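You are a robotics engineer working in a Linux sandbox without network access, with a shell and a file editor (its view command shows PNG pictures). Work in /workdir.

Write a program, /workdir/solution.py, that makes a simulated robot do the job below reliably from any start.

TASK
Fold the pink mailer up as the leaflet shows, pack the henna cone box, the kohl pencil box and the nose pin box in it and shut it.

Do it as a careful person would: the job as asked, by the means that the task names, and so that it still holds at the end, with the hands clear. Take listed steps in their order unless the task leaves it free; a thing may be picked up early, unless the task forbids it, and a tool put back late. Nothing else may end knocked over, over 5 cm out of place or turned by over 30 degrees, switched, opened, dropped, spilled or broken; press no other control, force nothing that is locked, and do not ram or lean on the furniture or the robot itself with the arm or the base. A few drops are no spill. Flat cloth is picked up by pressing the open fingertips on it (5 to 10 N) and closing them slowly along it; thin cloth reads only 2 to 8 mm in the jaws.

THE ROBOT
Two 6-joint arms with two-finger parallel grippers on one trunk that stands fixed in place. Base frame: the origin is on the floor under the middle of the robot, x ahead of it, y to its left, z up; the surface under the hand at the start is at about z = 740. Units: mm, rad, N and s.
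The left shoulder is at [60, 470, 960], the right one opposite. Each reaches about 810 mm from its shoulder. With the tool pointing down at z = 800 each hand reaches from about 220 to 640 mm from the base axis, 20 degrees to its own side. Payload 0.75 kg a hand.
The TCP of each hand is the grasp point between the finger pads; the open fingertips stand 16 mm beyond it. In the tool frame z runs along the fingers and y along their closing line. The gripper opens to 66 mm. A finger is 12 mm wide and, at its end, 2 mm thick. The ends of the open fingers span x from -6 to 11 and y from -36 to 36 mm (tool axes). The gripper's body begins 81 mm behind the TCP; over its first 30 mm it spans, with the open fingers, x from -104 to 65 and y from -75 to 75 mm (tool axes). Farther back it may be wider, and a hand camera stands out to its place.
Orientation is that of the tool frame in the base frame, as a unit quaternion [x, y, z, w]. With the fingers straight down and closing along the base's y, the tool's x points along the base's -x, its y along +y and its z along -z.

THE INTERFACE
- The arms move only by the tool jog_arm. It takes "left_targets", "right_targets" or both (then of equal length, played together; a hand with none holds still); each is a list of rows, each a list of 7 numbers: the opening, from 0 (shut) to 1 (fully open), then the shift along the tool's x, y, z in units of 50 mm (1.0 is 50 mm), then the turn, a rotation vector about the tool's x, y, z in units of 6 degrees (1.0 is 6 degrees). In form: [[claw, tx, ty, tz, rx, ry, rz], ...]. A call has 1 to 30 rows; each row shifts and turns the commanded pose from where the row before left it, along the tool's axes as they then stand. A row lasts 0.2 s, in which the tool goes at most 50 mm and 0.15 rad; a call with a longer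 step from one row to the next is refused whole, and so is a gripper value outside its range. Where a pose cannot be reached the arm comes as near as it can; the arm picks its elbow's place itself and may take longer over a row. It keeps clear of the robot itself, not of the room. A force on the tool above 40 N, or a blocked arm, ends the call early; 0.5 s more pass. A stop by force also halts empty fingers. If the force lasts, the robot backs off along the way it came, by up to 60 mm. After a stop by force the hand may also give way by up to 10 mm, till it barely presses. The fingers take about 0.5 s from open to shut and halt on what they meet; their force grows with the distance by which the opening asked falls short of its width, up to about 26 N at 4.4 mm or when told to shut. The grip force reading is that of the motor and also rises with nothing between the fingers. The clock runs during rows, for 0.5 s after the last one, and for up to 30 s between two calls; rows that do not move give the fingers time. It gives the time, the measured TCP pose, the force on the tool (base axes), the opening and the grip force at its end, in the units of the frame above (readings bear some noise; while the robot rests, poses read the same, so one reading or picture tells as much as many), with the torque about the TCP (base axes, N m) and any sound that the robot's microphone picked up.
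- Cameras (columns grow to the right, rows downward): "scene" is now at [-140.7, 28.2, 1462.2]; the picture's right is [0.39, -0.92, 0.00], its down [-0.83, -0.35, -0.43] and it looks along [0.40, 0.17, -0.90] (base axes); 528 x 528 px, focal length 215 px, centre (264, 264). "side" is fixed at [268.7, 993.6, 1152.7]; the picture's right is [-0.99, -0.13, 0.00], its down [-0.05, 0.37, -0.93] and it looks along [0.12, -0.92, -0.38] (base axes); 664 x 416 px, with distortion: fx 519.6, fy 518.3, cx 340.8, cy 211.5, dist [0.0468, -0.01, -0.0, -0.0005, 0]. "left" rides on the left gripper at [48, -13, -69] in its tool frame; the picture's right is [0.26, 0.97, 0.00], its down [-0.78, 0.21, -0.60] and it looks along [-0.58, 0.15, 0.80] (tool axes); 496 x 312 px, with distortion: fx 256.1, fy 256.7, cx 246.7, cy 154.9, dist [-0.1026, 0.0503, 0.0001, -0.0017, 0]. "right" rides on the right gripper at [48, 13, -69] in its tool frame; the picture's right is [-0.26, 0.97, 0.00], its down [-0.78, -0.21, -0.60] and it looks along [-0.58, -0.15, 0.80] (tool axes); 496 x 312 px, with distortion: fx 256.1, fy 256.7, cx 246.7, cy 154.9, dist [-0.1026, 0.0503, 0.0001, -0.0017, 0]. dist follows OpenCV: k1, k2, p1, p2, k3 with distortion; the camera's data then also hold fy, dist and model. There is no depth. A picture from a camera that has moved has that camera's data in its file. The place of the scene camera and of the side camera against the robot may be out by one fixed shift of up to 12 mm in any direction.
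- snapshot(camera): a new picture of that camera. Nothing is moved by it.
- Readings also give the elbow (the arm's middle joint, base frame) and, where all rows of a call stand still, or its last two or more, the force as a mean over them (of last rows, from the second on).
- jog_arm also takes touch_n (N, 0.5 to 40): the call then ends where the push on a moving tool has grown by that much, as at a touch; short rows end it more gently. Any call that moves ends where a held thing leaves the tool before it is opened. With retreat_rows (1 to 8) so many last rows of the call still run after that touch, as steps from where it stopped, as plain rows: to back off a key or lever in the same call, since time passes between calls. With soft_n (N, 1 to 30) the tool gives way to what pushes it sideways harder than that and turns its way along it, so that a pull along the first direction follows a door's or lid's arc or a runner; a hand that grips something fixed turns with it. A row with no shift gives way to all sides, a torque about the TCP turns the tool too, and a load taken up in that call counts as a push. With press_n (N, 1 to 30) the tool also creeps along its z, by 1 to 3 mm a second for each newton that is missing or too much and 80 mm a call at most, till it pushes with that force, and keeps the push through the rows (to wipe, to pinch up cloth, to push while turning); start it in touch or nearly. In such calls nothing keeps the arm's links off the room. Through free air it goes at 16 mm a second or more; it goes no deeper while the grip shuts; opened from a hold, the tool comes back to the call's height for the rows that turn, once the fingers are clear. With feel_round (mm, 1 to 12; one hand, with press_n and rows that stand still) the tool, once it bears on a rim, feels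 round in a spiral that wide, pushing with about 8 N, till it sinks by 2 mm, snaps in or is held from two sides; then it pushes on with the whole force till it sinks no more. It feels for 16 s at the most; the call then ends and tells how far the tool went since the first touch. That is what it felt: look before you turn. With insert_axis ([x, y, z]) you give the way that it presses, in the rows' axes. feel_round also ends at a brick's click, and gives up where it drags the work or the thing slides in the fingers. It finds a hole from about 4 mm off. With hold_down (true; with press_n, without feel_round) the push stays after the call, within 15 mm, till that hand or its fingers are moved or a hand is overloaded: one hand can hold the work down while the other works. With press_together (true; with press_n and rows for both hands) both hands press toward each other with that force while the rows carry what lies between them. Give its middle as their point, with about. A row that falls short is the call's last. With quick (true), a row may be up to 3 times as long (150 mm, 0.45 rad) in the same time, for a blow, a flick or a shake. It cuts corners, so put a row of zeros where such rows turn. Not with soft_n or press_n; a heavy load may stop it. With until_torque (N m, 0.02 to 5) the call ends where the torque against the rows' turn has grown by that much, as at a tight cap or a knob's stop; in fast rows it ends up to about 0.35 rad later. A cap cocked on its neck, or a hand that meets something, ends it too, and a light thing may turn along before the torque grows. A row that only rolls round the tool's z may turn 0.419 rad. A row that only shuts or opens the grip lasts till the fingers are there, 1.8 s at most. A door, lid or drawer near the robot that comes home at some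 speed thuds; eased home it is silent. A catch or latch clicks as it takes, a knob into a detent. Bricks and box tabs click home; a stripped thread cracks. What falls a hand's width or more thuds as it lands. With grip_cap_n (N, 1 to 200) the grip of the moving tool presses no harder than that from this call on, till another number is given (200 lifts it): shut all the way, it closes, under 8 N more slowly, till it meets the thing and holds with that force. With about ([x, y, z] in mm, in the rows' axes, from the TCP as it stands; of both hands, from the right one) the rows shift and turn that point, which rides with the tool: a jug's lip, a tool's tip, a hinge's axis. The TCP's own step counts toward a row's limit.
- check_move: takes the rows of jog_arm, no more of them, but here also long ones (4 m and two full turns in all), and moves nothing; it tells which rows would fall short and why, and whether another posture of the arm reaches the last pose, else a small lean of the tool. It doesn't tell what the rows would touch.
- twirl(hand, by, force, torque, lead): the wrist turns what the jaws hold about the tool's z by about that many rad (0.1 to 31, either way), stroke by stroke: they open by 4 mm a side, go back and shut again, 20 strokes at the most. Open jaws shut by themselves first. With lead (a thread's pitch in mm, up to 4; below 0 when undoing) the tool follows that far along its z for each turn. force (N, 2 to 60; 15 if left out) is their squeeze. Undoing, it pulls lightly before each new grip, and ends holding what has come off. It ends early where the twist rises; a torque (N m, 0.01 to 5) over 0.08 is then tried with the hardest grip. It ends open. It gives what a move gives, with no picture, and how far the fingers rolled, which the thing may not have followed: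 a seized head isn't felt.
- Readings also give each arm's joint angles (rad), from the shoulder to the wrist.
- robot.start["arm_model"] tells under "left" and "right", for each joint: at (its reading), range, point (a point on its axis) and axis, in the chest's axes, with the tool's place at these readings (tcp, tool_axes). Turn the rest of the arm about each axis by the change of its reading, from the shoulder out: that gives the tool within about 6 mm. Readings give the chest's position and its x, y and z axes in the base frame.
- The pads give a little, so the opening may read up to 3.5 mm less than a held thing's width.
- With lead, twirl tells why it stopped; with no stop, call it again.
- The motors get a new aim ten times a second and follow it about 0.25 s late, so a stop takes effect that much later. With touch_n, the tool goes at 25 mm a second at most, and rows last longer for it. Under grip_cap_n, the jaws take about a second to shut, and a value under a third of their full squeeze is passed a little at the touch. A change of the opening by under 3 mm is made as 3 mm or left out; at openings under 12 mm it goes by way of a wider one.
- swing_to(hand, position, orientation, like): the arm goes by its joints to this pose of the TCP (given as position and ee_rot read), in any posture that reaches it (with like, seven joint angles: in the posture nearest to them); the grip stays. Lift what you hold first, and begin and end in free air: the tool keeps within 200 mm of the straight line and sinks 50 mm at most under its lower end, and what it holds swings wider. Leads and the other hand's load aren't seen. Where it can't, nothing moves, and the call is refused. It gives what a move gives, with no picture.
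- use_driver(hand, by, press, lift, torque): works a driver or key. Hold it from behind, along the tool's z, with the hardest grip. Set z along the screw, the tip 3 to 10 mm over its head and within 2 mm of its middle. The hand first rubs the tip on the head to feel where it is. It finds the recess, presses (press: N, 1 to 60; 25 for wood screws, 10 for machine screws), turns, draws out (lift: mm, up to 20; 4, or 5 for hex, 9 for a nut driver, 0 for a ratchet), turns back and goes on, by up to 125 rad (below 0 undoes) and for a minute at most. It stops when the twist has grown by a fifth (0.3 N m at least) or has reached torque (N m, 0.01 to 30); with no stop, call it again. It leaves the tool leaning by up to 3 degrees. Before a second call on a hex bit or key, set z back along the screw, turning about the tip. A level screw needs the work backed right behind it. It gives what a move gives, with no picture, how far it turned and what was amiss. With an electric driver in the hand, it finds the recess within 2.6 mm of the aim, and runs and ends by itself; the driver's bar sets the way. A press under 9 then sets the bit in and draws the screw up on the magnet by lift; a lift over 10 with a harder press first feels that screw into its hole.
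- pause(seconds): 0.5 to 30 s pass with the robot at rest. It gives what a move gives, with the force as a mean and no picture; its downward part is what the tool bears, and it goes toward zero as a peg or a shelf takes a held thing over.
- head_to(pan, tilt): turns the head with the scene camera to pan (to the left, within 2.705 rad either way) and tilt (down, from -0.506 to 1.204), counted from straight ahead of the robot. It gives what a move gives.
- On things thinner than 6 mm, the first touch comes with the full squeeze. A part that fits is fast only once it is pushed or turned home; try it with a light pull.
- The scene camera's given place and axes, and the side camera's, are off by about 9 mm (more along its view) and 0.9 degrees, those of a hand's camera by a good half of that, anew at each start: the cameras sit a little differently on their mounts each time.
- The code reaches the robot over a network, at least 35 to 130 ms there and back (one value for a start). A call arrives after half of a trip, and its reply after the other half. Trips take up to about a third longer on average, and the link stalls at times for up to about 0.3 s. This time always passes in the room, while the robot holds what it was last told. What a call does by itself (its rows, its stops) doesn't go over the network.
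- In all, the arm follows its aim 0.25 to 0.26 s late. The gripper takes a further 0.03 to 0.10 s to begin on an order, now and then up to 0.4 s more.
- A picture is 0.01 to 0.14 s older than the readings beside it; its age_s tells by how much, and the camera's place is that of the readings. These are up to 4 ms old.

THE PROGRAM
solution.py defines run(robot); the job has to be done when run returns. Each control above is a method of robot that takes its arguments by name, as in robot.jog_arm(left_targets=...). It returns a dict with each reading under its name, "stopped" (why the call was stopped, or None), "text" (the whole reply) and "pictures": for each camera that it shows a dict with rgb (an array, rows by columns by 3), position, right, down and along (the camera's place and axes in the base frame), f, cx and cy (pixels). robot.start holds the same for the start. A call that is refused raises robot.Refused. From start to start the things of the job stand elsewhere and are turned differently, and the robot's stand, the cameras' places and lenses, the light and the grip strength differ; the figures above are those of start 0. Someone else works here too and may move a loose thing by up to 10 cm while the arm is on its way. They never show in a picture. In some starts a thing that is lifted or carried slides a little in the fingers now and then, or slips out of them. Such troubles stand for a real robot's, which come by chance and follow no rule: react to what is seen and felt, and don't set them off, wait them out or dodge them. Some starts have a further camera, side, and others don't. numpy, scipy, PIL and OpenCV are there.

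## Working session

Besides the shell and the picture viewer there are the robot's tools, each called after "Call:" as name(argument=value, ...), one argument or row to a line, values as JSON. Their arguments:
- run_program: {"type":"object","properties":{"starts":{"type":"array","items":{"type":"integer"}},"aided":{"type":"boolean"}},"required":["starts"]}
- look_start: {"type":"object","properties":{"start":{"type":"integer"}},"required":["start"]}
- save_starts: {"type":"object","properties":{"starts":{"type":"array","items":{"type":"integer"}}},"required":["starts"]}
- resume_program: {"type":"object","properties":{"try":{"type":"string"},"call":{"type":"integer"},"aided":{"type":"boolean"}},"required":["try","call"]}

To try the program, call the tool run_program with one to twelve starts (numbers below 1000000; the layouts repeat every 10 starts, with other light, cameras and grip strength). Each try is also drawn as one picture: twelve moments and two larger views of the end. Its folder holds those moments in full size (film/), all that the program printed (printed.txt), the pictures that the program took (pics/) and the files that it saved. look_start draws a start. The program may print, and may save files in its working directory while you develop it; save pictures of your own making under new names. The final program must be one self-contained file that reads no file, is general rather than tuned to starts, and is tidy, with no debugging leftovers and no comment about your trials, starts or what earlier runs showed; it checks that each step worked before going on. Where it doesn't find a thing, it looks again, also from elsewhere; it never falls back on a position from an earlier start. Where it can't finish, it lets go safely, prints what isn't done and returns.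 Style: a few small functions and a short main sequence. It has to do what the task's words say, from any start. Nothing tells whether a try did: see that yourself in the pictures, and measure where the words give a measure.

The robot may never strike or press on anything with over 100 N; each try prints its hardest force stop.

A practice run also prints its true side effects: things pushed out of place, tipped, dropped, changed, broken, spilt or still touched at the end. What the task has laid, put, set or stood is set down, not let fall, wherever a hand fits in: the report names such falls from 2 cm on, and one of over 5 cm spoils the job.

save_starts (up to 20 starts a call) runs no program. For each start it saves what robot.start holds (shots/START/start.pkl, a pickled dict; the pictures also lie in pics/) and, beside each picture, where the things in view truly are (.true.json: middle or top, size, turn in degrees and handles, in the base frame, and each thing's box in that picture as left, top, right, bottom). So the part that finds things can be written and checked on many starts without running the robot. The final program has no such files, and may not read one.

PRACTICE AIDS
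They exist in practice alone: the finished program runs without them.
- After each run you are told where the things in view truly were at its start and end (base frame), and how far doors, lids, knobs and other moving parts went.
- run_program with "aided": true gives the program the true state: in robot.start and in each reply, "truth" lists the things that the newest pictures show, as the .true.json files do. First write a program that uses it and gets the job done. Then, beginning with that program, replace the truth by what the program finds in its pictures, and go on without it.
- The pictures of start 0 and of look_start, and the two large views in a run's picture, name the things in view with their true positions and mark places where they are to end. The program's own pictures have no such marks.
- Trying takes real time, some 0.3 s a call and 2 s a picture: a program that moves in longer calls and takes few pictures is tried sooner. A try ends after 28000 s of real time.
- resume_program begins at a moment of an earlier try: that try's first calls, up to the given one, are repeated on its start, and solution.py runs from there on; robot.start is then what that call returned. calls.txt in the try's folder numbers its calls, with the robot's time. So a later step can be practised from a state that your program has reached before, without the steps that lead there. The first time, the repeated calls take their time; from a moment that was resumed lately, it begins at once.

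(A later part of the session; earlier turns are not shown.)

```bash
cd /workdir && cat job.py
```

```text
from boxes import *

HOME = flat(370, 15, 0)


def above(T, height):
    return frame(p=(0, 0, height)) @ T


def lean(degrees, towards):
    """The way the fingers point when the hand leans by so much towards that compass direction."""
    return -turn((0, 0, 1), towards) @ turn((0, 1, 0), degrees)[:, 2]


def within_reach(arm, tip, rise=100):
    q = arm.solve(above(tip, rise), arm.zero, anew=True)
    return q is not None and abs(q[5]) < 2.6 and q[4] > 0.25 and arm.solve(tip, q) is not None


def nearer(rig, place):
    return rig.left if place[1, 3] > 0 else rig.right


def look_at(rig, arm, place):
    """A close picture of this place, or None if it is too far."""
    towards = np.degrees(np.arctan2(*(arm.pivots[1] - place[:3, 3])[1::-1]))
    for tilt in (0, 10, -10, 20, -20, -30, -40):
        tip = posed(place[:3, 3], tilt, towards) @ frame(p=(50, 0, -170))
        if within_reach(arm, tip, 0):
            rig.grip({arm: JAW}, rows=1, grip_cap_n=200)
            rig.swing({each: tip if each is arm else park(rig, each) for each in rig.arms})
            return rig.look(arm)


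def guesses(rig, name):
    """Places where the box may be, as seen with the arms in one place after another."""
    for x, y in ((0, 0), (-30, 220), (110, -110)):
        rig.swing({arm: frame(p=(x, y * arm.side, 0)) @ park(rig, arm) for arm in rig.arms})
        for arm in (None, *rig.arms):
            yield from spot_box(rig.look(arm), name, TABLE, 30)


def find_box(rig, name, likely=()):
    """The arm that is over the box, and the box's frame; likely lists (arm, place) to try first."""
    for arm, place in itertools.chain(likely, ((nearer(rig, place), place) for place in guesses(rig, name))):
        for _ in range(3):
            picture = look_at(rig, arm, place)
            found = spot_box(picture, name, place[2, 3], 5.5) if picture else []
            if not found:
                break
            if apart(found[0], place)[0] < 30:
                return arm, found[0]
            place = found[0]
    raise Failed(f'the {name} is not to be found')


def grasps(size, most):
    """Fingertip frames for taking a box across its width, in its own frame, the most upright first."""
    leans = itertools.product(range(-most, most + 1, 12), (0, -7, 7) if most > 36 else (0,))
    for along, across in sorted(leans, key=lambda t: abs(t[0]) + 4 * abs(t[1])):
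        for yaw in (0, 180) + (90, 270) * (most > 36 and size[0] < JAW - 8):
            R = turn((0, 0, 1), yaw) @ turn((1, 0, 0), across) @ turn((0, 1, 0), along) @ hand((0, 0, 0))[:3, :3]
            yield frame(R, (4 * R[0, 2], 4 * R[1, 2], 4.5 + abs(along) / 16 + abs(across) / 3))


def plan_shift(arm, size, box, places, most=48):
    """A grasp on the box and the first of the places to which it can take it."""
    for grasp in grasps(size, most):
        for place in places if within_reach(arm, box @ grasp) else ():
            if within_reach(arm, place @ grasp):
                return grasp, place


def take(rig, arm, name, box, grasp):
    """Lift the box; tells whether it is in the hand."""
    tip, size = box @ grasp, BOXES[name][0]
    rig.swing({arm: above(tip, 100)})
    rig.move({arm: [above(tip, 28)]}, pace=20, exact=True)
    if not any(apart(box, now)[0] < 9 for now in spot_box(rig.look(arm), name, box[2, 3], 5.5)):
        rig.move({arm: [above(tip, 100)]})
        return False
    rig.grip({arm: min(JAW, abs(grasp[:3, 1]) @ size + 24)}, rows=2)
    rig.move({arm: [tip]}, pace=6)
    rig.grip({arm: 0}, rows=3, grip_cap_n=7)
    print('grip', arm.gap, grasp[:3, 2])
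    rig.move({arm: [above(tip, 100)]}, pace=15)
    return arm.gap > 10


def set_down(rig, arm, tip):
    rig.move({arm: [above(tip, 10)]}, pace=10, exact=True)
    rig.move({arm: [tip]}, pace=4, free=False)
    rig.grip({arm: min(JAW, arm.gap + 9)}, rows=3, grip_cap_n=200)
    rig.move({arm: [above(tip, 100)]}, pace=12)


def room(name, box, blank):
    """How far the box is from being in the way of the blank and of the hands that fold it."""
    hull, points = cv2.convexHull(np.float32(OUTLINE)), carry(box, np.r_[corners(BOXES[name][0])[::2], [(0, 0, 0)]])
    gaps = [-cv2.pointPolygonTest(hull, p[:2], True) - 25 * t for t in np.linspace(0, 1, 5)
            for p in carry(np.linalg.inv(between(blank, HOME, t)), points)]
    return min(*gaps, abs(box[1, 3] - HOME[1, 3]) - 240)


def free_places(picture, arm, name, box, blank):
    """Places on bare table, out of the blank's way, from which the arm can take the box upright."""
    size, found = BOXES[name][0], []
    area = np.array(list(itertools.product(np.linspace(-0.5, 0.5, 15), np.linspace(-0.5, 0.5, 9), [0]))) * np.add(size, 50)
    bare = np.float32((picture.hsv[..., 1] < 0.25) & (picture.hsv[..., 2] > 0.5))
    places = [flat(x, y * arm.side, yaw) for x in range(270, 560, 15) for y in range(265, 540, 15) for yaw in (0, 90)]
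    for place in sorted(places, key=lambda place: apart(place, box)[0]):
        if np.all(sample(bare, picture.pixels(carry(place, area))) > 0.5) and room(name, place, blank) > 30:
            found += [place, place @ flat(0, 0, 180, 0)]
    return found[:60]


def put_aside(rig, arm, name, box, picture, blank):
    """Take the box to a free place; gives where it is likely to be now."""
    plan = plan_shift(arm, BOXES[name][0], box, free_places(picture, arm, name, box, blank))
    if plan is None:
        raise Failed(f'the {name} cannot be put aside')
    grasp, place = plan
    if not take(rig, arm, name, box, grasp):
        return box
    rig.swing({arm: above(place @ grasp, 100)})
    if arm.gap > 10:
        set_down(rig, arm, place @ grasp)
    return place


def clear_way(rig):
    """Put aside the boxes that lie on the blank or on its way to the place of work."""
    for name in BOXES:
        likely = []
        for _ in range(5):
            rig.swing({arm: park(rig, arm) for arm in rig.arms})
            blank, picture = rig.locate(), rig.look()
            arm, box = find_box(rig, name, likely)
            rig.box(name, box)
            if room(name, box, blank) > 12:
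                break
            likely = [(arm, put_aside(rig, arm, name, box, picture, blank))]
        else:
            raise Failed(f'the {name} is in the way')


def pack_box(rig, name, level, most):
    """Lay the box along the middle of the mailer at this level, with the hand leaning by most degrees or less."""
    size, likely = BOXES[name][0], []
    rig.swing({arm: park(rig, arm) for arm in rig.arms})
    mailer, picture = rig.locate(), rig.look()
    for _ in range(8):
        arm, box = find_box(rig, name, likely)
        rig.box(name, box)
        ends = carry(np.linalg.inv(mailer) @ box, corners(size))[:, :2]
        if np.all(np.abs(ends) < (size[1] / 2 + 10, 74)):
            return
        plan = plan_shift(arm, size, box, [mailer @ flat(0, 0, yaw, level) for yaw in (90, 270)], most)
        if plan is None:
            likely = [(arm, put_aside(rig, arm, name, box, picture, HOME))]
            continue
        grasp, inside = plan[0], np.linalg.inv(mailer) @ plan[1]
        likely = [(arm, box)]
        if take(rig, arm, name, box, grasp):
            over = above(inside @ grasp, 100 - level)
            rig.swing({arm: mailer @ frame(p=(-25, 235 * arm.side, 0)) @ over})
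            rig.move({arm: [mailer @ frame(p=(-10, 0, 0)) @ over]}, pace=20)
            mailer = rig.locate()
            likely = [(arm, mailer @ inside)]
            if arm.gap > 10:
                rig.move({arm: [above(mailer @ inside @ grasp, 75 - level)]}, pace=10, exact=True)
                set_down(rig, arm, mailer @ inside @ grasp)
    raise Failed(f'the {name} is not packed')


def pack(rig):
    level = CARD
    for name, most in zip(BOXES, (12, 24, 36)):
        pack_box(rig, name, level, most)
        level += BOXES[name][0][2]
    rig.swing({arm: park(rig, arm) for arm in rig.arms})


def drag(rig, blank):
    """Slide the flat blank to the place of work under the fingertips of both hands."""
    spots = {}
    for arm in rig.arms:
        tips = [posed((u, 122 * arm.side, 6), tilt, 100 * arm.side) for tilt in (15, 30, 42) for u in (30, 83, -30, 185)]
        tips = [tip for tip in tips if (blank @ tip)[0, 3] > 295 and within_reach(arm, blank @ tip, 60)]
        if not tips:
            raise Failed('the mailer is out of reach')
        spots[arm] = tips[0]
    rig.grip({arm: JAW for arm in spots}, rows=1)
    rig.swing({arm: above(blank @ tip, 60) for arm, tip in spots.items()})
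    rig.move({arm: [above(blank @ tip, 6)] for arm, tip in spots.items()}, exact=True)
    if apart(blank, rig.locate())[0] > 15:
        return rig.move({arm: [above(blank @ tip, 60)] for arm, tip in spots.items()})
    aims = {arm: arm.pressing(blank @ tip, (0, 0, -10)) for arm, tip in spots.items()}
    rig.move({arm: [aim] for arm, aim in aims.items()}, pace=3, free=False)
    rig.move({arm: [arm.pressing(between(blank, HOME, t) @ tip, (0, 0, -10)) for t in np.linspace(0, 1, 10)]
              for arm, tip in spots.items()}, pace=8, free=False)
    for _ in range(2):
        lack = {arm: (HOME @ tip - arm.tip())[:3, 3] * (1, 1, 0) for arm, tip in spots.items()}
        print('drag', *lack.values(), *[arm.force for arm in spots])
        rig.move({arm: [frame(p=lack[arm]) @ arm.tip(arm.goal)] for arm in spots}, pace=4, free=False)
    rig.move({arm: [above(HOME @ tip, 12)] for arm, tip in spots.items()}, pace=5, free=False)
    rig.move({arm: [above(HOME @ tip, 60)] for arm, tip in spots.items()})


# ---------------------------------------------------------------- folding

def by_finger(tip, side, gap=JAW):
    """The hand's frame that puts the finger on that side where the tip frame has the middle."""
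    return tip @ frame(p=(0, -np.sign(tip[:3, 1] @ side) * gap / 2, 0))


def crease(u, v, towards):
    """A frame on a crease, with its y pointing out along the panel in that compass direction."""
    return flat(u, v, towards - 90, 0)


def polar(r, degrees, behind=0):
    """A place in a crease's frame, r along the raised panel and so far behind its middle."""
    return carry(frame(turn((1, 0, 0), degrees), (0, 0, CARD / 2)), (0, r, -behind))


def upright(p, camera, tilt=5.5, gap=JAW, back=0):
    """The hand astride a crease, with its outer fingertip at p; it leans outwards by tilt, and to its camera's side by back."""
    tip = hand(p, lean(tilt, 90), (camera, 0, 0)) @ frame(turn((0, -1, 0), back))
    return by_finger(tip, (0, 1, 0), gap)


def posed(p, tilt, towards, roll=0):
    """The hand leaning by tilt towards a compass direction; unrolled, its camera is on its lower side."""
    R = turn((0, 0, 1), towards) @ turn((0, 1, 0), tilt) @ np.diag([1, -1, -1]) @ turn((0, 0, 1), roll)
    return frame(R, p)


def path(keys, steps):
    """Rows of numbers, with so many more filled in between each and the next."""
    keys = np.array(keys, float)
    return [a + (b - a) * k / steps for a, b in zip(keys, keys[1:]) for k in range(steps)] + [keys[-1]]


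def pin(rig, arm, tip, force=24, retreat=90, gap=JAW):
    rig.grip({arm: gap}, rows=1)
    rig.swing({arm: above(tip, retreat)})
    rig.move({arm: [above(tip, 10)]}, exact=True)
    rig.move({arm: [above(tip, 4), arm.pressing(above(tip, 4), (0, 0, -force))]}, pace=3, free=False)
    arm.pinned = tip
    print('pin', arm.force, arm.tip()[:3, 3] - tip[:3, 3])


def unpin(rig, arm, height=110):
    rig.move({arm: [above(arm.pinned, 14)]}, pace=5, free=False)
    rig.move({arm: [above(arm.pinned, height)]})


def lift_edge(rig, arm, M, r, camera, squeeze, last):
    """Press one finger's pad against the edge of a lying panel and raise it; tells if it is still there."""
    def at(v, w):
        return M @ upright((0, v, w), camera)
    rig.grip({arm: JAW}, rows=2, grip_cap_n=200)
    rig.swing({arm: at(r + 3, 75)})
    rig.move({arm: [at(r + 3, 9)]})
    for w in range(1, -9, -1):
        rig.move({arm: [at(r + 3, w)]}, pace=2, free=False)
        if arm.force[2] > 4.5:
            break
    rig.grip({arm: 0}, rows=3, grip_cap_n=squeeze)
    rig.move({arm: [at(r + 3, 2)]}, pace=1.5, free=False)
    gaps = [arm.gap]
    for a in range(9, last + 1, 9):
        rig.move({arm: [at(*polar(r, a + k)[1:] + (16 - 2 * squeeze, 0.5)) for k in (-6, -3, 0)]}, pace=1.5 + a / 30, free=False)
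        gaps.append(arm.gap)
        if arm.gap < 6:
            break
    rig.grip({arm: 0}, rows=3)
    print('lift', w, gaps, arm.gap, arm.force)
    return arm.gap > 0.5


def stand_up(rig, arm, place, r, camera, squeezes=(5, 5, 6, 7)):
    """Stand up the flat panel at this crease of the blank, and leave it between the fingers.

    A first, short lift leaves the panel's edge clear of the table, which gives the finger a sure hold."""
    lift_edge(rig, arm, rig.locate() @ place, r, camera, squeezes[0], 27)
    for squeeze in squeezes[1:]:
        M = rig.locate() @ place
        if lift_edge(rig, arm, M, r, camera, squeeze, 54):
            return rig.move({arm: [(M @ upright((0, 2, 0.7 * r), camera, gap=28), 28)]}, pace=6, free=False)
    raise Failed('a panel could not be lifted')


def fold_arc(M, r, camera, last, tilt, gap=28):
    def at(a, r):
        return M @ upright(polar(r, a, 2), camera, np.interp(a, (90, 145), (5.5, tilt)), gap)
    there = [at(a, r) for a in (*range(90, last - 5, 15), last)]
    return there, there[-2::-1] + [at(70, r), at(60, r + 35)]


def fold_over(rig, arm, M, r, camera, last, tilt=5.5):
    """Push the panel that stands between the fingers over, and hold it till the crease has set."""
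    there, back = fold_arc(M, r, camera, last, tilt)
    rig.push(arm, there, settle=1)
    rig.robot.pause(seconds=4)
    rig.peek('over')
    rig.move({arm: back + [above(back[-1], 30)]}, pace=12, free=False)


def base_pin(s, v=30):
    return posed((50, s * v, 3), 40, 80 * s, 180)


def fold_front(rig):
    L, R = rig.arms
    pin(rig, R, rig.locate() @ base_pin(-1), 26)
    place = crease(-56.5, 20, 180)
    stand_up(rig, L, place, 63.1, -1, (7, 6, 8, 7))
    fold_over(rig, L, rig.locate() @ place, 43, -1, 146)
    unpin(rig, R, 20)


def behind_ear(s, a, r=42, w=14):
    """The shut hand just behind a front ear that is bent in by the angle a."""
    p = carry(folded(('front ear', s), {'front': 84, ('front ear', s): a}), (-56.5 - w, s * (94.9 + r), -0.5))
    return posed(p, 45, np.interp(a, (-10, 70), (100, 70)) * s, -90 * s)


def fold_front_ear(rig, arm):
    B, s = rig.locate(), arm.side
    rig.grip({arm: 0}, rows=1)
    start = B @ frame(p=(-8, 0, 0)) @ behind_ear(s, -35)
    rig.swing({arm: above(start, 100)})
    rig.move({arm: [start, B @ behind_ear(s, -35)]})
    rig.move({arm: [B @ behind_ear(s, a) for a in range(-15, 80, 15)]}, pace=10, free=False)
    for aa in ((90, 105), (120, 130), (136, 140)):
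        rig.push(arm, [B @ behind_ear(s, a) for a in aa])
    rig.robot.pause(seconds=4)
    rig.peek('over')
    rig.move({arm: [B @ behind_ear(s, a) for a in (120, 100, 80, 60)] + [above(B @ behind_ear(s, 50), 90)]}, pace=12, free=False)


def fold_back_ear(rig, arm):
    place = crease(84, 94.9 * arm.side, 90 * arm.side)
    stand_up(rig, arm, place, 52.8, -arm.side)
    fold_over(rig, arm, rig.locate() @ place, 40, -arm.side, 154, 20)


def ears(rig, arm, other):
    pin(rig, other, rig.locate() @ posed((50, 45 * other.side, 3), 25, 60 * other.side, 180), retreat=110)
    fold_front_ear(rig, arm)
    rig.peek('front ear')
    fold_back_ear(rig, arm)
    rig.swing({arm: park(rig, arm)})
    unpin(rig, other)


def nudge_front(rig, arm):
    B = rig.locate()

    def at(a):
        return B @ posed(carry(folded('front', {'front': a}), (-56.5 - 48, 60, -1)), 25, 180, 0)
    rig.grip({arm: 0}, rows=1)
    rig.swing({arm: above(at(60), 80)})
    rig.move({arm: [at(60)]})
    rig.push(arm, [at(a) for a in (75, 85, 93)], pace=5, settle=1)
    rig.robot.pause(seconds=4)
    rig.move({arm: [at(65), above(at(60), 80)]}, pace=8, free=False)


def on_inner(s, outer, inner, x):
    """The distance from the middle and the height of a place on the inner wall, x from its hinge."""
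    angles = {('outer', s): outer, ('top', s): inner / 2, ('inner', s): inner / 2}
    return carry(folded(('inner', s), angles), (0, s * (168 + x), -1))[1:] * (s, 1)


def astride(s, v, w, tilt=0, gap=0, u=0, back=0):
    """The hand across a side wall, its inner fingertip v from the middle at the height w.

    It leans outwards by tilt and towards the robot by back; a gap below 0 places the outer fingertip."""
    tip = hand((u, s * v, w), lean(tilt, 90 * s)) @ frame(turn((0, -1, 0), back))
    return tip @ frame(p=(0, s * gap / 2, 0))


def crease_side(rig, arm):
    s = arm.side
    stand_up(rig, arm, crease(0, 164.5 * s, 90 * s), 65.7, -s, (5, 5, 6, 7))
    B = rig.locate()
    held = [B @ astride(s, 98.3 + 66 * np.cos(a), 30 + 66 * np.sin(a)) for a in np.radians(range(0, 91, 15))]
    rig.move({arm: held[:1]}, pace=5, free=False)
    rig.grip({arm: 0}, rows=3, grip_cap_n=12)
    rig.push(arm, held[1:], pace=6)

    def at(outer, inner, tilt, x=42):
        return B @ astride(s, *on_inner(s, outer, inner, x), tilt, -28)
    rig.move({arm: [(at(90, 5, 3, 28), 28)]}, pace=4, free=False)
    rig.push(arm, [at(90, *k) for k in ((20, 10, 32), (40, 20, 37), (60, 30), (82, 40), (105, 30), (125, 20))], pace=6)
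    rig.robot.pause(seconds=4)
    rig.peek('over')
    rig.move({arm: [at(85, 110, 25), at(70, 95, 30), at(55, 80, 30), at(45, 70, 30)]}, pace=8, free=False)
    rig.move({arm: [above(arm.tip(arm.goal), 50)]})


def on_handle(a):
    """The right hand's hold on the right back ear, with the back wall at the angle a."""
    return posed(carry(folded('back', {'back': a}), (101, -94.9, 34)), np.interp(a, (66, 100), (3, 43)), 180, 180)


def middle_pin():
    return posed((6, 25, 3), 15, 180, 180)


def raise_back(rig):
    L, R = rig.arms
    pin(rig, L, rig.locate() @ middle_pin(), retreat=120)
    B = rig.locate()
    rig.grip({R: 40}, rows=1, grip_cap_n=200)
    rig.swing({R: above(B @ on_handle(0), 70)})
    rig.move({R: [B @ on_handle(0)]}, pace=15)
    rig.grip({R: 0}, rows=3, grip_cap_n=12)
    rig.peek('handle')
    for aa in ((10, 20, 30), (40, 50, 60), (66, 66)):
        rig.push(R, [B @ on_handle(a) for a in aa], pace=6, stride=3)
        rig.peek('raise')
    rig.grip({R: 0}, rows=3, grip_cap_n=200)
    rig.move({R: [R.pressing(B @ on_handle(66), (0, 0, -14))]}, pace=3, free=False)
    unpin(rig, L, 75)
    rig.move({L: [B @ frame(p=(0, 25, 140)) @ middle_pin()]})
    rig.swing({L: park(rig, L)})
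    rig.peek('alone')
    for aa in ((75, 83), (92,), (100,)):
        rig.move({R: [R.pressing(B @ on_handle(a), (0, 0, -14)) for a in aa]}, pace=5, free=False)
        rig.peek('raise')


def let_go(rig, arm, height=70):
    rig.bear(arm, (0, 0, 0))
    rig.grip({arm: 30}, rows=3, grip_cap_n=200)
    rig.move({arm: [above(arm.tip(), height)]}, pace=10)


def close_keys(s):
    keys = [(147, 84, 212, 10), (111, 93, 176, 10), (70, 88, 132, 18), (58, 77, 104, 25), (57, 68, 100, 18),
            (59, 52, 100, 8), (65, 39, 100, 2), (75, 33, 100, 0), (89, 31, 100, 0)]
    gaps = [(v, w, tilt, min(JAW, (outer - v) / np.cos(np.radians(tilt)))) for v, w, outer, tilt in path(keys, 2)]
    return [(astride(s, v, w, tilt, gap, -11, 30), gap) for v, w, tilt, gap in gaps]


def close_side(rig, arm):
    B = rig.locate()
    keys = [(B @ tip, gap) for tip, gap in close_keys(arm.side)]
    rig.grip({arm: JAW}, rows=1, grip_cap_n=200)
    rig.swing({arm: above(keys[0][0], 45)})
    rig.move({arm: keys[:1]})
    for k in range(1, len(keys), 2):
        rig.push(arm, keys[k:k + 2], pace=5, stride=1)
        if k > 12: rig.peek(f'close{k + 1}', names='Lo Lt Li Ro Rt Ri front back Lfe Lbe Rfe Rbe'.replace('LR'[arm.side > 0], 'x'))
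    rig.grip({arm: 0}, rows=4)


def on_lid(a, r=92, v=-45):
    """The shut right hand against the inside of the lid, which is bent back by the angle a."""
    p = carry(folded('lid', {'back': 90, 'lid': -a}), (119.6 + r, v, CARD + 2))
    return posed(p, np.interp(a, (0, 80), (44, 25)), np.interp(a, (0, 80), (-165, -135)), 0)


def bend_lid_back(rig):
    B, R = rig.locate(), rig.right
    let_go(rig, R)
    rig.grip({R: 0}, rows=1)
    rig.swing({R: B @ frame(p=(-15, 0, 0)) @ on_lid(-12)})
    rig.move({R: [B @ on_lid(a) for a in range(-10, 101, 10)]}, pace=12, free=False)
    rig.robot.pause(seconds=4)
    rig.peek('over')
    rig.move({R: [B @ on_lid(a) for a in range(90, 29, -10)]}, pace=15, free=False)


def across_top(s, v, w):
    """The shut hand lying across the top of a side wall, from inside."""
    return posed((15, s * v, w), 65, -90 * s, -90 * s)


def press_top(rig, arm, other):
    B, s = rig.locate(), other.side
    rig.grip({arm: 0}, rows=1, grip_cap_n=200)
    rig.swing({arm: B @ across_top(s, 20, 150)})
    rig.move({arm: [B @ across_top(s, 60, 84), B @ across_top(s, 101, 80)]}, pace=10, exact=True)
    rig.move({arm: [B @ across_top(s, 101, 68)]}, pace=3, free=False)
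    rig.heard = ''
    rig.grip({other: 0}, rows=2, grip_cap_n=10)
    rig.bear(other, (0, 0, -18))
    for force in (20, 28, 34, 39, 43, 47, 50):
        rig.bear(arm, (0, 0, -force))
        rig.peek(f'press{force} {bool(rig.heard)}', names='Lo Lt Li Ro Rt Ri front back'.replace('LR'[s > 0], 'x'))
        if arm.force[2] > (31 if rig.heard else 35):
            break
    print(rig.heard)
    rig.move({arm: [B @ across_top(s, 101, 80)]}, pace=3, free=False)
    rig.move({arm: [B @ across_top(s, 20, 150)]})


def hold_side(rig, arm):
    """Pinch a finished side wall and press it down on the table."""
    tip = rig.locate() @ astride(arm.side, 95, 36, u=-11, back=30)
    rig.grip({arm: 34}, rows=1, grip_cap_n=200)
    rig.swing({arm: above(tip, 70)})
    rig.move({arm: [above(tip, 40), tip]}, pace=12)
    rig.grip({arm: 0}, rows=3)
    rig.bear(arm, (0, 0, -14))


def round_wing(s, a, r=14):
    """The hand with a wing between its fingers, which is bent by the angle a."""
    out = polar(1, a) - polar(0, a)
    return crease(176, 86.9 * s, 90 * s) @ hand(polar(r, a), -out - (0.6 * s, 0, 0), (-s, 0, 0))


def wing_keys(s):
    """Frames and openings, on the flat blank, that squeeze a raised wing over from the side."""
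    keys = [(75, 25, 8, 46), (30, 25, 6, 46), (14, 33, 3, 48), (0, 37, 0, 48), (-16, 36, 0, 42), (-34, 33, 0, 35),
            (-56, 25, 0, 25)]
    M = crease(186, 86.9 * s, 90 * s)
    return [(M @ by_finger(hand((0, y, z), lean(90 - tilt, 90), (-s, 0, 0)), (0, 0, 1), gap), gap)
            for y, z, tilt, gap in keys]


def fold_wing(rig, arm):
    s = arm.side
    lid = rig.locate() @ folded('lid', rig.A)
    rig.grip({arm: 44}, rows=1, grip_cap_n=200)
    rig.swing({arm: above(lid @ round_wing(s, 0, 80), 70)})
    rig.move({arm: [lid @ round_wing(s, 0, 80), lid @ round_wing(s, 0)]}, pace=15)
    rig.grip({arm: 8}, rows=3)
    for aa in ((15, 30), (45, 60), (75, 90, 105)):
        rig.move({arm: [lid @ round_wing(s, a) for a in aa]}, pace=8, free=False)
    rig.robot.pause(seconds=2)
    rig.move({arm: [(lid @ round_wing(s, a), 22) for a in (90, 70, 50)] + [lid @ round_wing(s, 50, 75)]}, pace=12, free=False)
    rig.peek('turned', names='lid back Lw Rw')
    keys = [(lid @ tip, gap) for tip, gap in wing_keys(s)]
    rig.move({arm: [(lid @ round_wing(s, 15, 90), 46), keys[0]]})
    for key in keys[1:]:
        rig.move({arm: [key]}, pace=6, free=False)
    rig.peek('wing', names='lid back Lw Rw')
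    rig.robot.pause(seconds=4)
    off = [lid @ frame(p=(0, v * s, 18)) @ wing_keys(s)[-1][0] for v in (0, 95)]
    rig.move({arm: [(off[0], JAW)]}, pace=6, free=False)
    rig.move({arm: [off[1], above(off[1], 80)]}, pace=15)


def on_wall_top(s):
    """The open hand with both fingertips on the top of a side wall, from outside."""
    return posed((0, 94 * s, 69), 71, 90 * s)


def behind_lid(a):
    """The shut left hand behind the lid's edge, with the lid at the angle a."""
    p = carry(folded('lid', {'back': 90, 'lid': a}), (119.6 + 88, 62, np.interp(a, (0, 70), (-10, -4))))
    return posed(p, np.interp(a, (-20, 70), (78, 45)), 90, 0)


def raise_lid(rig):
    L, R = rig.arms
    pin(rig, R, rig.locate() @ on_wall_top(-1), 28, 50)
    B = rig.locate()
    rig.grip({L: 0}, rows=1)
    first = B @ behind_lid(-64)
    rig.swing({L: above(first, 60) @ frame(p=(0, 0, -70))})
    rig.move({L: [first @ frame(p=(0, 0, -60)), first]}, pace=20)
    rig.move({L: [B @ behind_lid(a) for a in (*range(-50, 1, 10), 5)]}, pace=10, free=False)
    rig.move({L: [B @ behind_lid(-15), B @ frame(p=(0, 60, 40)) @ behind_lid(-15)]}, pace=15, free=False)


def round_flap(lid, flap, skew, r=8):
    """The left hand with the flap between its fingers, from its free edge and by skew from the left."""
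    tip = hand((229.2 + r, -15, CARD / 2), turn((0, 0, 1), skew) @ (-1, 0, 0), (0, 1, 0))
    return folded('flap', {'back': 90, 'lid': lid, 'flap': flap}) @ tip


CREASE_KEYS = [(-8, 0, 35), (-12, 25, 22), (-20, 55, 16), (-32, 88, 16), (-45, 122, 16)]


def crease_flap(rig):
    B, L = rig.locate(), rig.left
    rig.grip({L: 50}, rows=1)
    first = B @ round_flap(*CREASE_KEYS[0])
    rig.swing({L: first @ frame(p=(0, 0, -95))})
    rig.move({L: [first]}, pace=15)
    rig.grip({L: 7}, rows=3)
    for a, key in zip(CREASE_KEYS, CREASE_KEYS[1:]):
        rig.push(L, [B @ round_flap(*k) for k in path([a, key], 2)[1:]], pace=8, stride=1)
    rig.robot.pause(seconds=4)
    rig.peek('over', names='lid flap')
    rig.move({L: [B @ round_flap(-22, 102, 16), B @ round_flap(0, 82, 16), (B @ round_flap(0, 68, 16), 28)]}, pace=10, free=False)
    rig.move({L: [B @ round_flap(0, 68, 16, 68)]}, pace=12, free=False)


def set_lid(rig):
    B, L = rig.locate(), rig.left
    rig.grip({L: 0}, rows=1)
    first = B @ behind_lid(-36)
    rig.move({L: [frame(p=(0, 130, 0)) @ L.tip(L.goal)]})
    rig.swing({L: first @ frame(p=(0, 0, -75))})
    rig.move({L: [first]}, pace=20)
    rig.move({L: [B @ behind_lid(a) for a in range(-30, 61, 10)]}, pace=10, free=False)
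    rig.push(L, [B @ behind_lid(a) for a in (66, 72)], pace=5, stride=1, settle=1)
    rig.robot.pause(seconds=4)
    rig.peek('set', names='lid flap')
    rig.move({L: [B @ behind_lid(a) for a in range(60, 9, -10)]}, pace=15, free=False)


def spanning(rear, front):
    """The left hand's frame and opening with its fingertips at these places."""
    across = unit(rear - front)
    tip = hand((rear + front) / 2, np.cross((0, 1, 0), across), (0, 1, 0)) @ frame(turn((0, -1, 0), 22))
    return tip @ frame(p=(0, 0, -1)), np.linalg.norm(rear - front)


def over_lid(lid, flap=None):
    """One fingertip on the lid; the other on the flap, or else clear of the front wall."""
    angles = {'back': 90, 'lid': lid, 'flap': flap or 0}
    rear = carry(folded('lid', angles), (229.2 - 33, -25, -0.5))
    return spanning(rear, carry(folded('flap', angles), (229.2 + 33, -25, 0)) if flap else rear - (61, 0, 12))


TUCK_KEYS = [(37, 62), (42, 80), (45, 96), (46, 110), (54, 111), (62, 111), (71, 108)]


def tuck_flap(rig):
    B, L = rig.locate(), rig.left

    def at(*angles):
        tip, gap = over_lid(*angles)
        return B @ tip, gap
    rig.grip({L: at(*TUCK_KEYS[0])[1]}, rows=1)
    rig.move({L: [above(L.tip(L.goal), 25)]})
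    rig.swing({L: above(at(*TUCK_KEYS[0])[0], 55)})
    rig.move({L: [at(*TUCK_KEYS[0])]}, pace=10)
    for a, key in zip(TUCK_KEYS, TUCK_KEYS[1:]):
        rig.push(L, [at(*k) for k in path([a, key], 2)[1:]], pace=4, stride=1)
        rig.peek(f'flap{key[0]}_{key[1]}', names='lid flap')
    for a in (72, 80, 86, 90, 92):
        rig.push(L, [at(a)], pace=4)
    rig.bear(L, (0, 0, -14))
    rig.peek('borne', names='lid flap Lw Rw front back')
    print(rig.heard)
    rig.robot.pause(seconds=4)
    rig.move({L: [at(80)]}, pace=5, free=False)
    rig.move({L: [above(at(80)[0], 70)]})


def park_both(rig):
    rig.swing({arm: park(rig, arm) for arm in rig.arms})


def bring_home(rig):
    for _ in range(4):
        park_both(rig)
        blank = rig.locate()
        if apart(blank, HOME)[0] < 8 and apart(blank, HOME)[1] < 0.045:
            return
        drag(rig, blank)
    raise Failed('the mailer could not be drawn to the place of work')


def ears_l(rig): ears(rig, rig.left, rig.right)


def ears_r(rig): ears(rig, rig.right, rig.left)


def prep_l(rig):
    L, R = rig.arms
    park_both(rig)
    pin(rig, R, rig.locate() @ posed((40, -40, 3), 25, -60, 180), retreat=110)
    crease_side(rig, L)
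    nudge_front(rig, L)
    rig.swing({L: park(rig, L)})
    unpin(rig, R)
    park_both(rig)


def close_l(rig):
    close_side(rig, rig.left)
    if rig.left.gap > 18: raise Failed('not closed')


def press_l(rig):
    press_top(rig, rig.right, rig.left)
    rig.grip({rig.left: 0}, rows=2, grip_cap_n=200)


def crease_r(rig): crease_side(rig, rig.right)


def close_r(rig):
    close_side(rig, rig.right)
    if rig.right.gap > 18: raise Failed('not closed')


def press_r(rig):
    L, R = rig.arms
    let_go(rig, L)
    press_top(rig, L, R)
    let_go(rig, R)
    park_both(rig)


def wing(rig, arm, other):
    hold_side(rig, other)
    fold_wing(rig, arm)
    let_go(rig, other)
    park_both(rig)


def wing_l(rig): wing(rig, rig.left, rig.right)


def wing_r(rig): wing(rig, rig.right, rig.left)


def done(rig):
    unpin(rig, rig.right)
    park_both(rig)
    rig.locate()


STEPS = [clear_way, bring_home, fold_front, ears_l, ears_r, prep_l, raise_back, close_l, bend_lid_back, press_l, crease_r,
         close_r, press_r, wing_l, wing_r, pack, raise_lid, crease_flap, set_lid, tuck_flap, done]
```

```bash
cd /workdir && cat boxes.py dev.py && cat solution.py | head -30 && cat lo.sh rs.py
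```

```text
from core import *

# name: size, and the least and the most of its hue, saturation and brightness against the table
BOXES = {'kohl pencil box': ((130, 28, 16), (218, 0.4, 0.2), (252, 1, 9)),
         'henna cone box': ((125, 40, 18), (110, 0.3, 0.2), (168, 1, 9)),
         'nose pin box': ((55, 45, 18), (33, 0.4, 0.5), (68, 1, 9))}


def corners(size):
    return np.array(list(itertools.product((-0.5, 0.5), (-0.5, 0.5), (0, 1)))) * size


def kernel(size):
    return cv2.getStructuringElement(cv2.MORPH_ELLIPSE, (size, size))


def colour_blobs(picture, name):
    """The pixels of each patch in the colour of a box."""
    mask = cv2.inRange(picture.hsv, *BOXES[name][1:]) & (picture.hsv[..., 1] * picture.hsv[..., 2] > 0.14)
    mask = mask & (cv2.blur(np.float32(mask), (3, 3)) > 0.3)
    count, labels = cv2.connectedComponents(cv2.dilate(mask, kernel(5)))
    blobs = [np.argwhere(mask & (labels == k))[:, ::-1] + 0.5 for k in range(1, count)]
    return [blob for blob in blobs if len(blob) > 25]


def fit_box(picture, size, blob, level):
    """The frame of a box that fills this patch, and by how many mm its outline misses that of the patch."""
    ways = np.array([(np.cos(a), np.sin(a)) for a in np.radians(range(0, 360, 15))])
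    rim = blob[(blob @ ways.T).argmax(0)]
    seen, extent = sample(picture.clear, rim) > 0.5, (rim * ways).sum(1) + 0.5
    middle = picture.on_level(blob.mean(0), level + size[2])
    scale = np.linalg.norm(middle - picture.place[:3, 3]) / picture.data['f']
    if seen.sum() < 8 or not 0.15 < len(blob) * scale ** 2 / (size[0] * size[1]) < 4:
        return np.inf, None

    def misses(x):
        outline = picture.pixels(carry(flat(*x, level), corners(size)))
        over = np.nan_to_num((outline @ ways.T).max(0) - extent, nan=50) * scale
        return np.where(seen, over, np.minimum(over, 0.02 * over))
    fit = min((least_squares(misses, [*middle[:2], yaw]) for yaw in (0, 45, 90, 135)), key=lambda f: f.cost)
    return np.sqrt(2 * fit.cost / seen.sum()), flat(*fit.x, level)


def spot_box(picture, name, level, worst):
    """Frames of what looks like this box in the picture, the likeliest first."""
    fits = [fit_box(picture, BOXES[name][0], blob, level) for blob in colour_blobs(picture, name)]
    print('spot', name, *[f'{miss:.1f}@{box[:2, 3]}' for miss, box in fits if miss < worst + 4])
    return [box for miss, box in sorted(fits, key=lambda fit: fit[0]) if miss < worst]
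from core import *
import pickle
np.set_printoptions(precision=1,suppress=True,linewidth=200)
SHORT={'left':'L','right':'R','front':'F','back':'B','ear':'e','wall':'','outer':'o','inner':'i','top':'t','lid':'lid','wing':'w','tuck':'','flap':'flap'}
N=[0]
def state(rig,tag='',cams=('side',),show=True):
    T={};N[0]+=1
    for c in cams:
        r=rig.robot.snapshot(camera=c)
        for t in r.get('truth',[]): T[t['name']]=t
        cv2.imwrite(f's{N[0]:03d}_{tag}_{c}.jpg',r['pictures'][c]['rgb'][:,:,::-1])
    A={''.join(SHORT[w] for w in n.split()[2:]):round(t['now']) for n,t in T.items() if 'now' in t and n.startswith('pink')}
    m=T.get('pink mailer',{})
    if show: print(N[0],tag,m.get('centre'),m.get('yaw'),m.get('tilt'),{k:v for k,v in sorted(A.items()) if v},'zero:',','.join(k for k,v in sorted(A.items()) if not v))
    return A,T
def where(rig,B,arm): return carry(np.linalg.inv(B),arm.tip()[:3,3])
def save(rig,**k):
    pickle.dump(({a.name:{n:v for n,v in a.__dict__.items()} for a in rig.arms},k),open('state.pkl','wb'))
def load(robot,path):
    rig=Rig.__new__(Rig);rig.robot=robot;rig.heard='';A,k=pickle.load(open(path,'rb'));rig.arms=[]
    for n in SIDE:
        a=Arm.__new__(Arm);a.load=np.zeros(6);a.lag=Arm.LAG.copy();a.run=np.zeros(6);a.__dict__.update(A[n]);rig.arms.append(a)
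    rig.left,rig.right=rig.arms
    return rig,k
def at(B,p,point=(0,0,-1),camera=(-1,0,0),finger=0,gap=JAW):
    T=B@hand(p,point,camera)
    return T@frame(p=(0,-finger*gap/2,0))
def ftip(B,arm,finger=0): return carry(np.linalg.inv(B)@arm.tip(),(0,finger*arm.gap/2,0))
def ang(rig,names,cam='side'):
    r=rig.robot.snapshot(camera=cam)
    A={''.join(SHORT[w] for w in t['name'].split()[2:]):t['now'] for t in r.get('truth',[]) if 'now' in t and t['name'].startswith('pink')}
    return ' '.join(f'{n}={A.get(n)}' for n in names.split())
def tilt(deg,az):
    """pointing direction: deg from vertical towards azimuth az (deg from +u)"""
    return (np.sin(np.radians(deg))*np.cos(np.radians(az)),np.sin(np.radians(deg))*np.sin(np.radians(az)),-np.cos(np.radians(deg)))

TN={'front wall':'front','back wall':'back','lid':'lid','lid tuck flap':'flap','tuck flap':'flap'}
for w,s_ in (('left',1),('right',-1)):
    TN.update({f'{w} outer wall':('outer',s_),f'{w} wall top':('top',s_),f'{w} inner wall':('inner',s_),f'{w} front ear':('front ear',s_),f'{w} back ear':('back ear',s_),f'{w} lid wing':('wing',s_)})
def short(n): return n if isinstance(n,str) else 'LR'[n[1]<0]+''.join(w[0] for w in n[0].split())
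def truth(rig,cams=('side',),tag=None,known={}):
    T=dict(known)
    for c in cams:
        r=rig.robot.snapshot(camera=c)
        for t in r.get('truth',[]): T[t['name']]=t
        if tag and c==cams[0]: N[0]+=1;cv2.imwrite(f's{N[0]:03d}_{tag}_{c}.jpg',r['pictures'][c]['rgb'][:,:,::-1])
    A={TN[n[12:]]:t['now'] for n,t in T.items() if 'now' in t and n.startswith('pink')}
    P,Q=[],[]
    for n,t in T.items():
        if 'now' in t and n.startswith('pink'):
            k=TN[n[12:]];par,piv,ax,out=PANELS[k]
            if par=='base': P.append((*piv,1.5));Q.append(t['pivot'])
    m=T.get('pink mailer');B=None
    if m: P.append((0,0,1.5));Q.append(m['centre'])
    for n,t in T.items():
        if 'now' in t and n.startswith('pink'):
            k=TN[n[12:]];par,piv,ax,out=PANELS[k]
            if par!='base' and par in A and (PANELS[par][0]=='base' or PANELS[par][0] in A):
                pv={'wing':(172.5,piv[1]),'front ear':(-88.7,piv[1]),'back ear':(88.7,piv[1])}.get(k[0],piv)
                if k[0] not in ('wing','front ear','back ear'): P.append(carry(folded(par,A),(*pv,1.5)));Q.append(t['pivot'])
    if len(P)>=2 or m:
        P=np.array(P);Q=np.array(Q);f=least_squares(lambda x:np.r_[(carry(flat(*x),P)-Q)[:,:2].ravel(),(x[2]-m['yaw']-90) if m else 0],[*Q.mean(0)[:2],0]);B=flat(*f.x)
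    rig.A,rig.T=A,T
    return B,A
def fmt(A,names=None): return ' '.join(f'{short(k)}={v:.0f}' for k,v in A.items() if (abs(v)>=0.6 if names is None else short(k) in names.split()))
def pose(B): return None if B is None else np.array([*B[:2,3],np.degrees(np.arctan2(B[1,0],B[0,0]))])

def peek(rig,tag,cams=('side',),names=None):
    B,A=truth(rig,cams,tag);print(f'[{N[0]}]',tag,pose(B),fmt(A,names) if names else news(rig,A),'F',*[a.force.round().astype(int) for a in rig.arms],'gap',*[round(a.gap) for a in rig.arms]);return B
Rig.peek=peek
LAST={}
def news(rig,A):
    out={k:v for k,v in A.items() if abs(v-LAST.get(k,0))>=2};LAST.update(out);return ' '.join(f'{short(k)}={v:.0f}' for k,v in out.items())
K=[0];SEEN={}
def seen(rig,name,reply,picture):
    for t in reply.get('truth',[]): SEEN[t['name']]=t
Rig.seen=seen
def box(rig,name,T):
    t=SEEN.get(name)
    if t: print('box',name[:5],pose(T),'err',pose(T)[:2]-t['centre'][:2],round((pose(T)[2]-t['yaw']+90)%180-90),'tilt',t['tilt'])
Rig.box=box
def record(rig,pics,B,A):
    import traceback
    K[0]+=1;tag='.'.join(f.name for f in traceback.extract_stack() if f.filename.endswith('job.py'))
    pickle.dump(dict(tag=tag,B=B,A=A,pics=[dict(data={**p.data,'rgb':cv2.imencode('.png',p.data['rgb'])[1]},place=p.place,white=p.white) for p in pics],
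        arms=[dict(tip=a.tip(),gap=a.gap,force=a.force,q=a.q) for a in rig.arms]),open(f'view{K[0]:03d}.pkl','wb'))
def locate(rig):
    SEEN.clear();pics=[rig.look(a) for a in (None,*rig.arms)];B,A=truth(rig,('side',),known=SEEN);SEEN.clear()
    record(rig,pics,rig.D@B,A);return rig.D@B
Rig.locate=locate
def mark(rig,tag):
    B=rig.peek('== '+tag,('side','scene'));c=rig.robot.pause(seconds=0.5)['clock']
    pickle.dump(({a.name:dict(a.__dict__) for a in rig.arms},dict(clock=c,rig={k:v for k,v in rig.__dict__.items() if k not in ('robot','arms','left','right','reply')})),open(f'state_{tag}.pkl','wb'))
Rig.mark=mark
def resume(robot,run,tag):
    import glob
    rig,k=load(robot,glob.glob(f'/workdir/runs/{run}*')[0]+f'/state_{tag}.pkl');rig.__dict__.update(k['rig']);return rig
def begin(robot):
    rig=Rig(robot);B=survey(rig);T,_=truth(rig,('side','scene'));rig.D=B@np.linalg.inv(T);print('survey',pose(B),pose(T));rig.B=B;rig.mark('survey');return rig
def steps(rig,*fs):
    try:
        for f in fs: f(rig);rig.mark(f.__name__)
        real('all steps run')
    except (Failed,rig.robot.Refused) as e:
        import traceback;m=('FAILED',str(e)[:200],[f'{t.name}:{t.lineno}' for t in traceback.extract_tb(e.__traceback__)][1:5]);print(*m);real(*m);rig.peek('failed',('side','scene'))
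import builtins
real=builtins.print
def quiet():
    import core,boxes,job,dev
    def to_file(*a): real(*a,file=open('log.txt','a'))
    for m in (core,boxes,job,dev): m.print=to_file
import sys; sys.path.insert(0,'/workdir')
from dev import *
from job import *
def run(robot):
    names=['survey']+[f.__name__ for f in STEPS]
    quiet();rig=resume(robot,'069_start20','wing_r');steps(rig,*STEPS[names.index('wing_r'):names.index('done')])
# usage: lo.sh rundir [grep pattern]
grep "${2:-.}" runs/$1*/log.txt | grep -v "^pin" | sed 's/  */ /g; s/\[ /[/g' | cut -c1-${3:-140}
import sys,glob,pickle
run,tag=sys.argv[1:3];last=sys.argv[3] if len(sys.argv)>3 else 'done'
d=glob.glob(f'runs/{run}*')[0]
C=[l.split() for l in open(d+'/calls.txt') if l[:1].isdigit()]
c=pickle.load(open(d+f'/state_{tag}.pkl','rb'))[1]['clock'];print(d[5:],[l[0] for l in C if l[3]=='pause' and abs(float(l[1])-c)<0.11][-1:])
open('solution.py','w').write(f'''import sys; sys.path.insert(0,'/workdir')
from dev import *
from job import *
def run(robot):
    names=['survey']+[f.__name__ for f in STEPS]
    quiet();rig=resume(robot,'{run}','{tag}');steps(rig,*STEPS[names.index('{tag}'):names.index('{last}')])
''')
```

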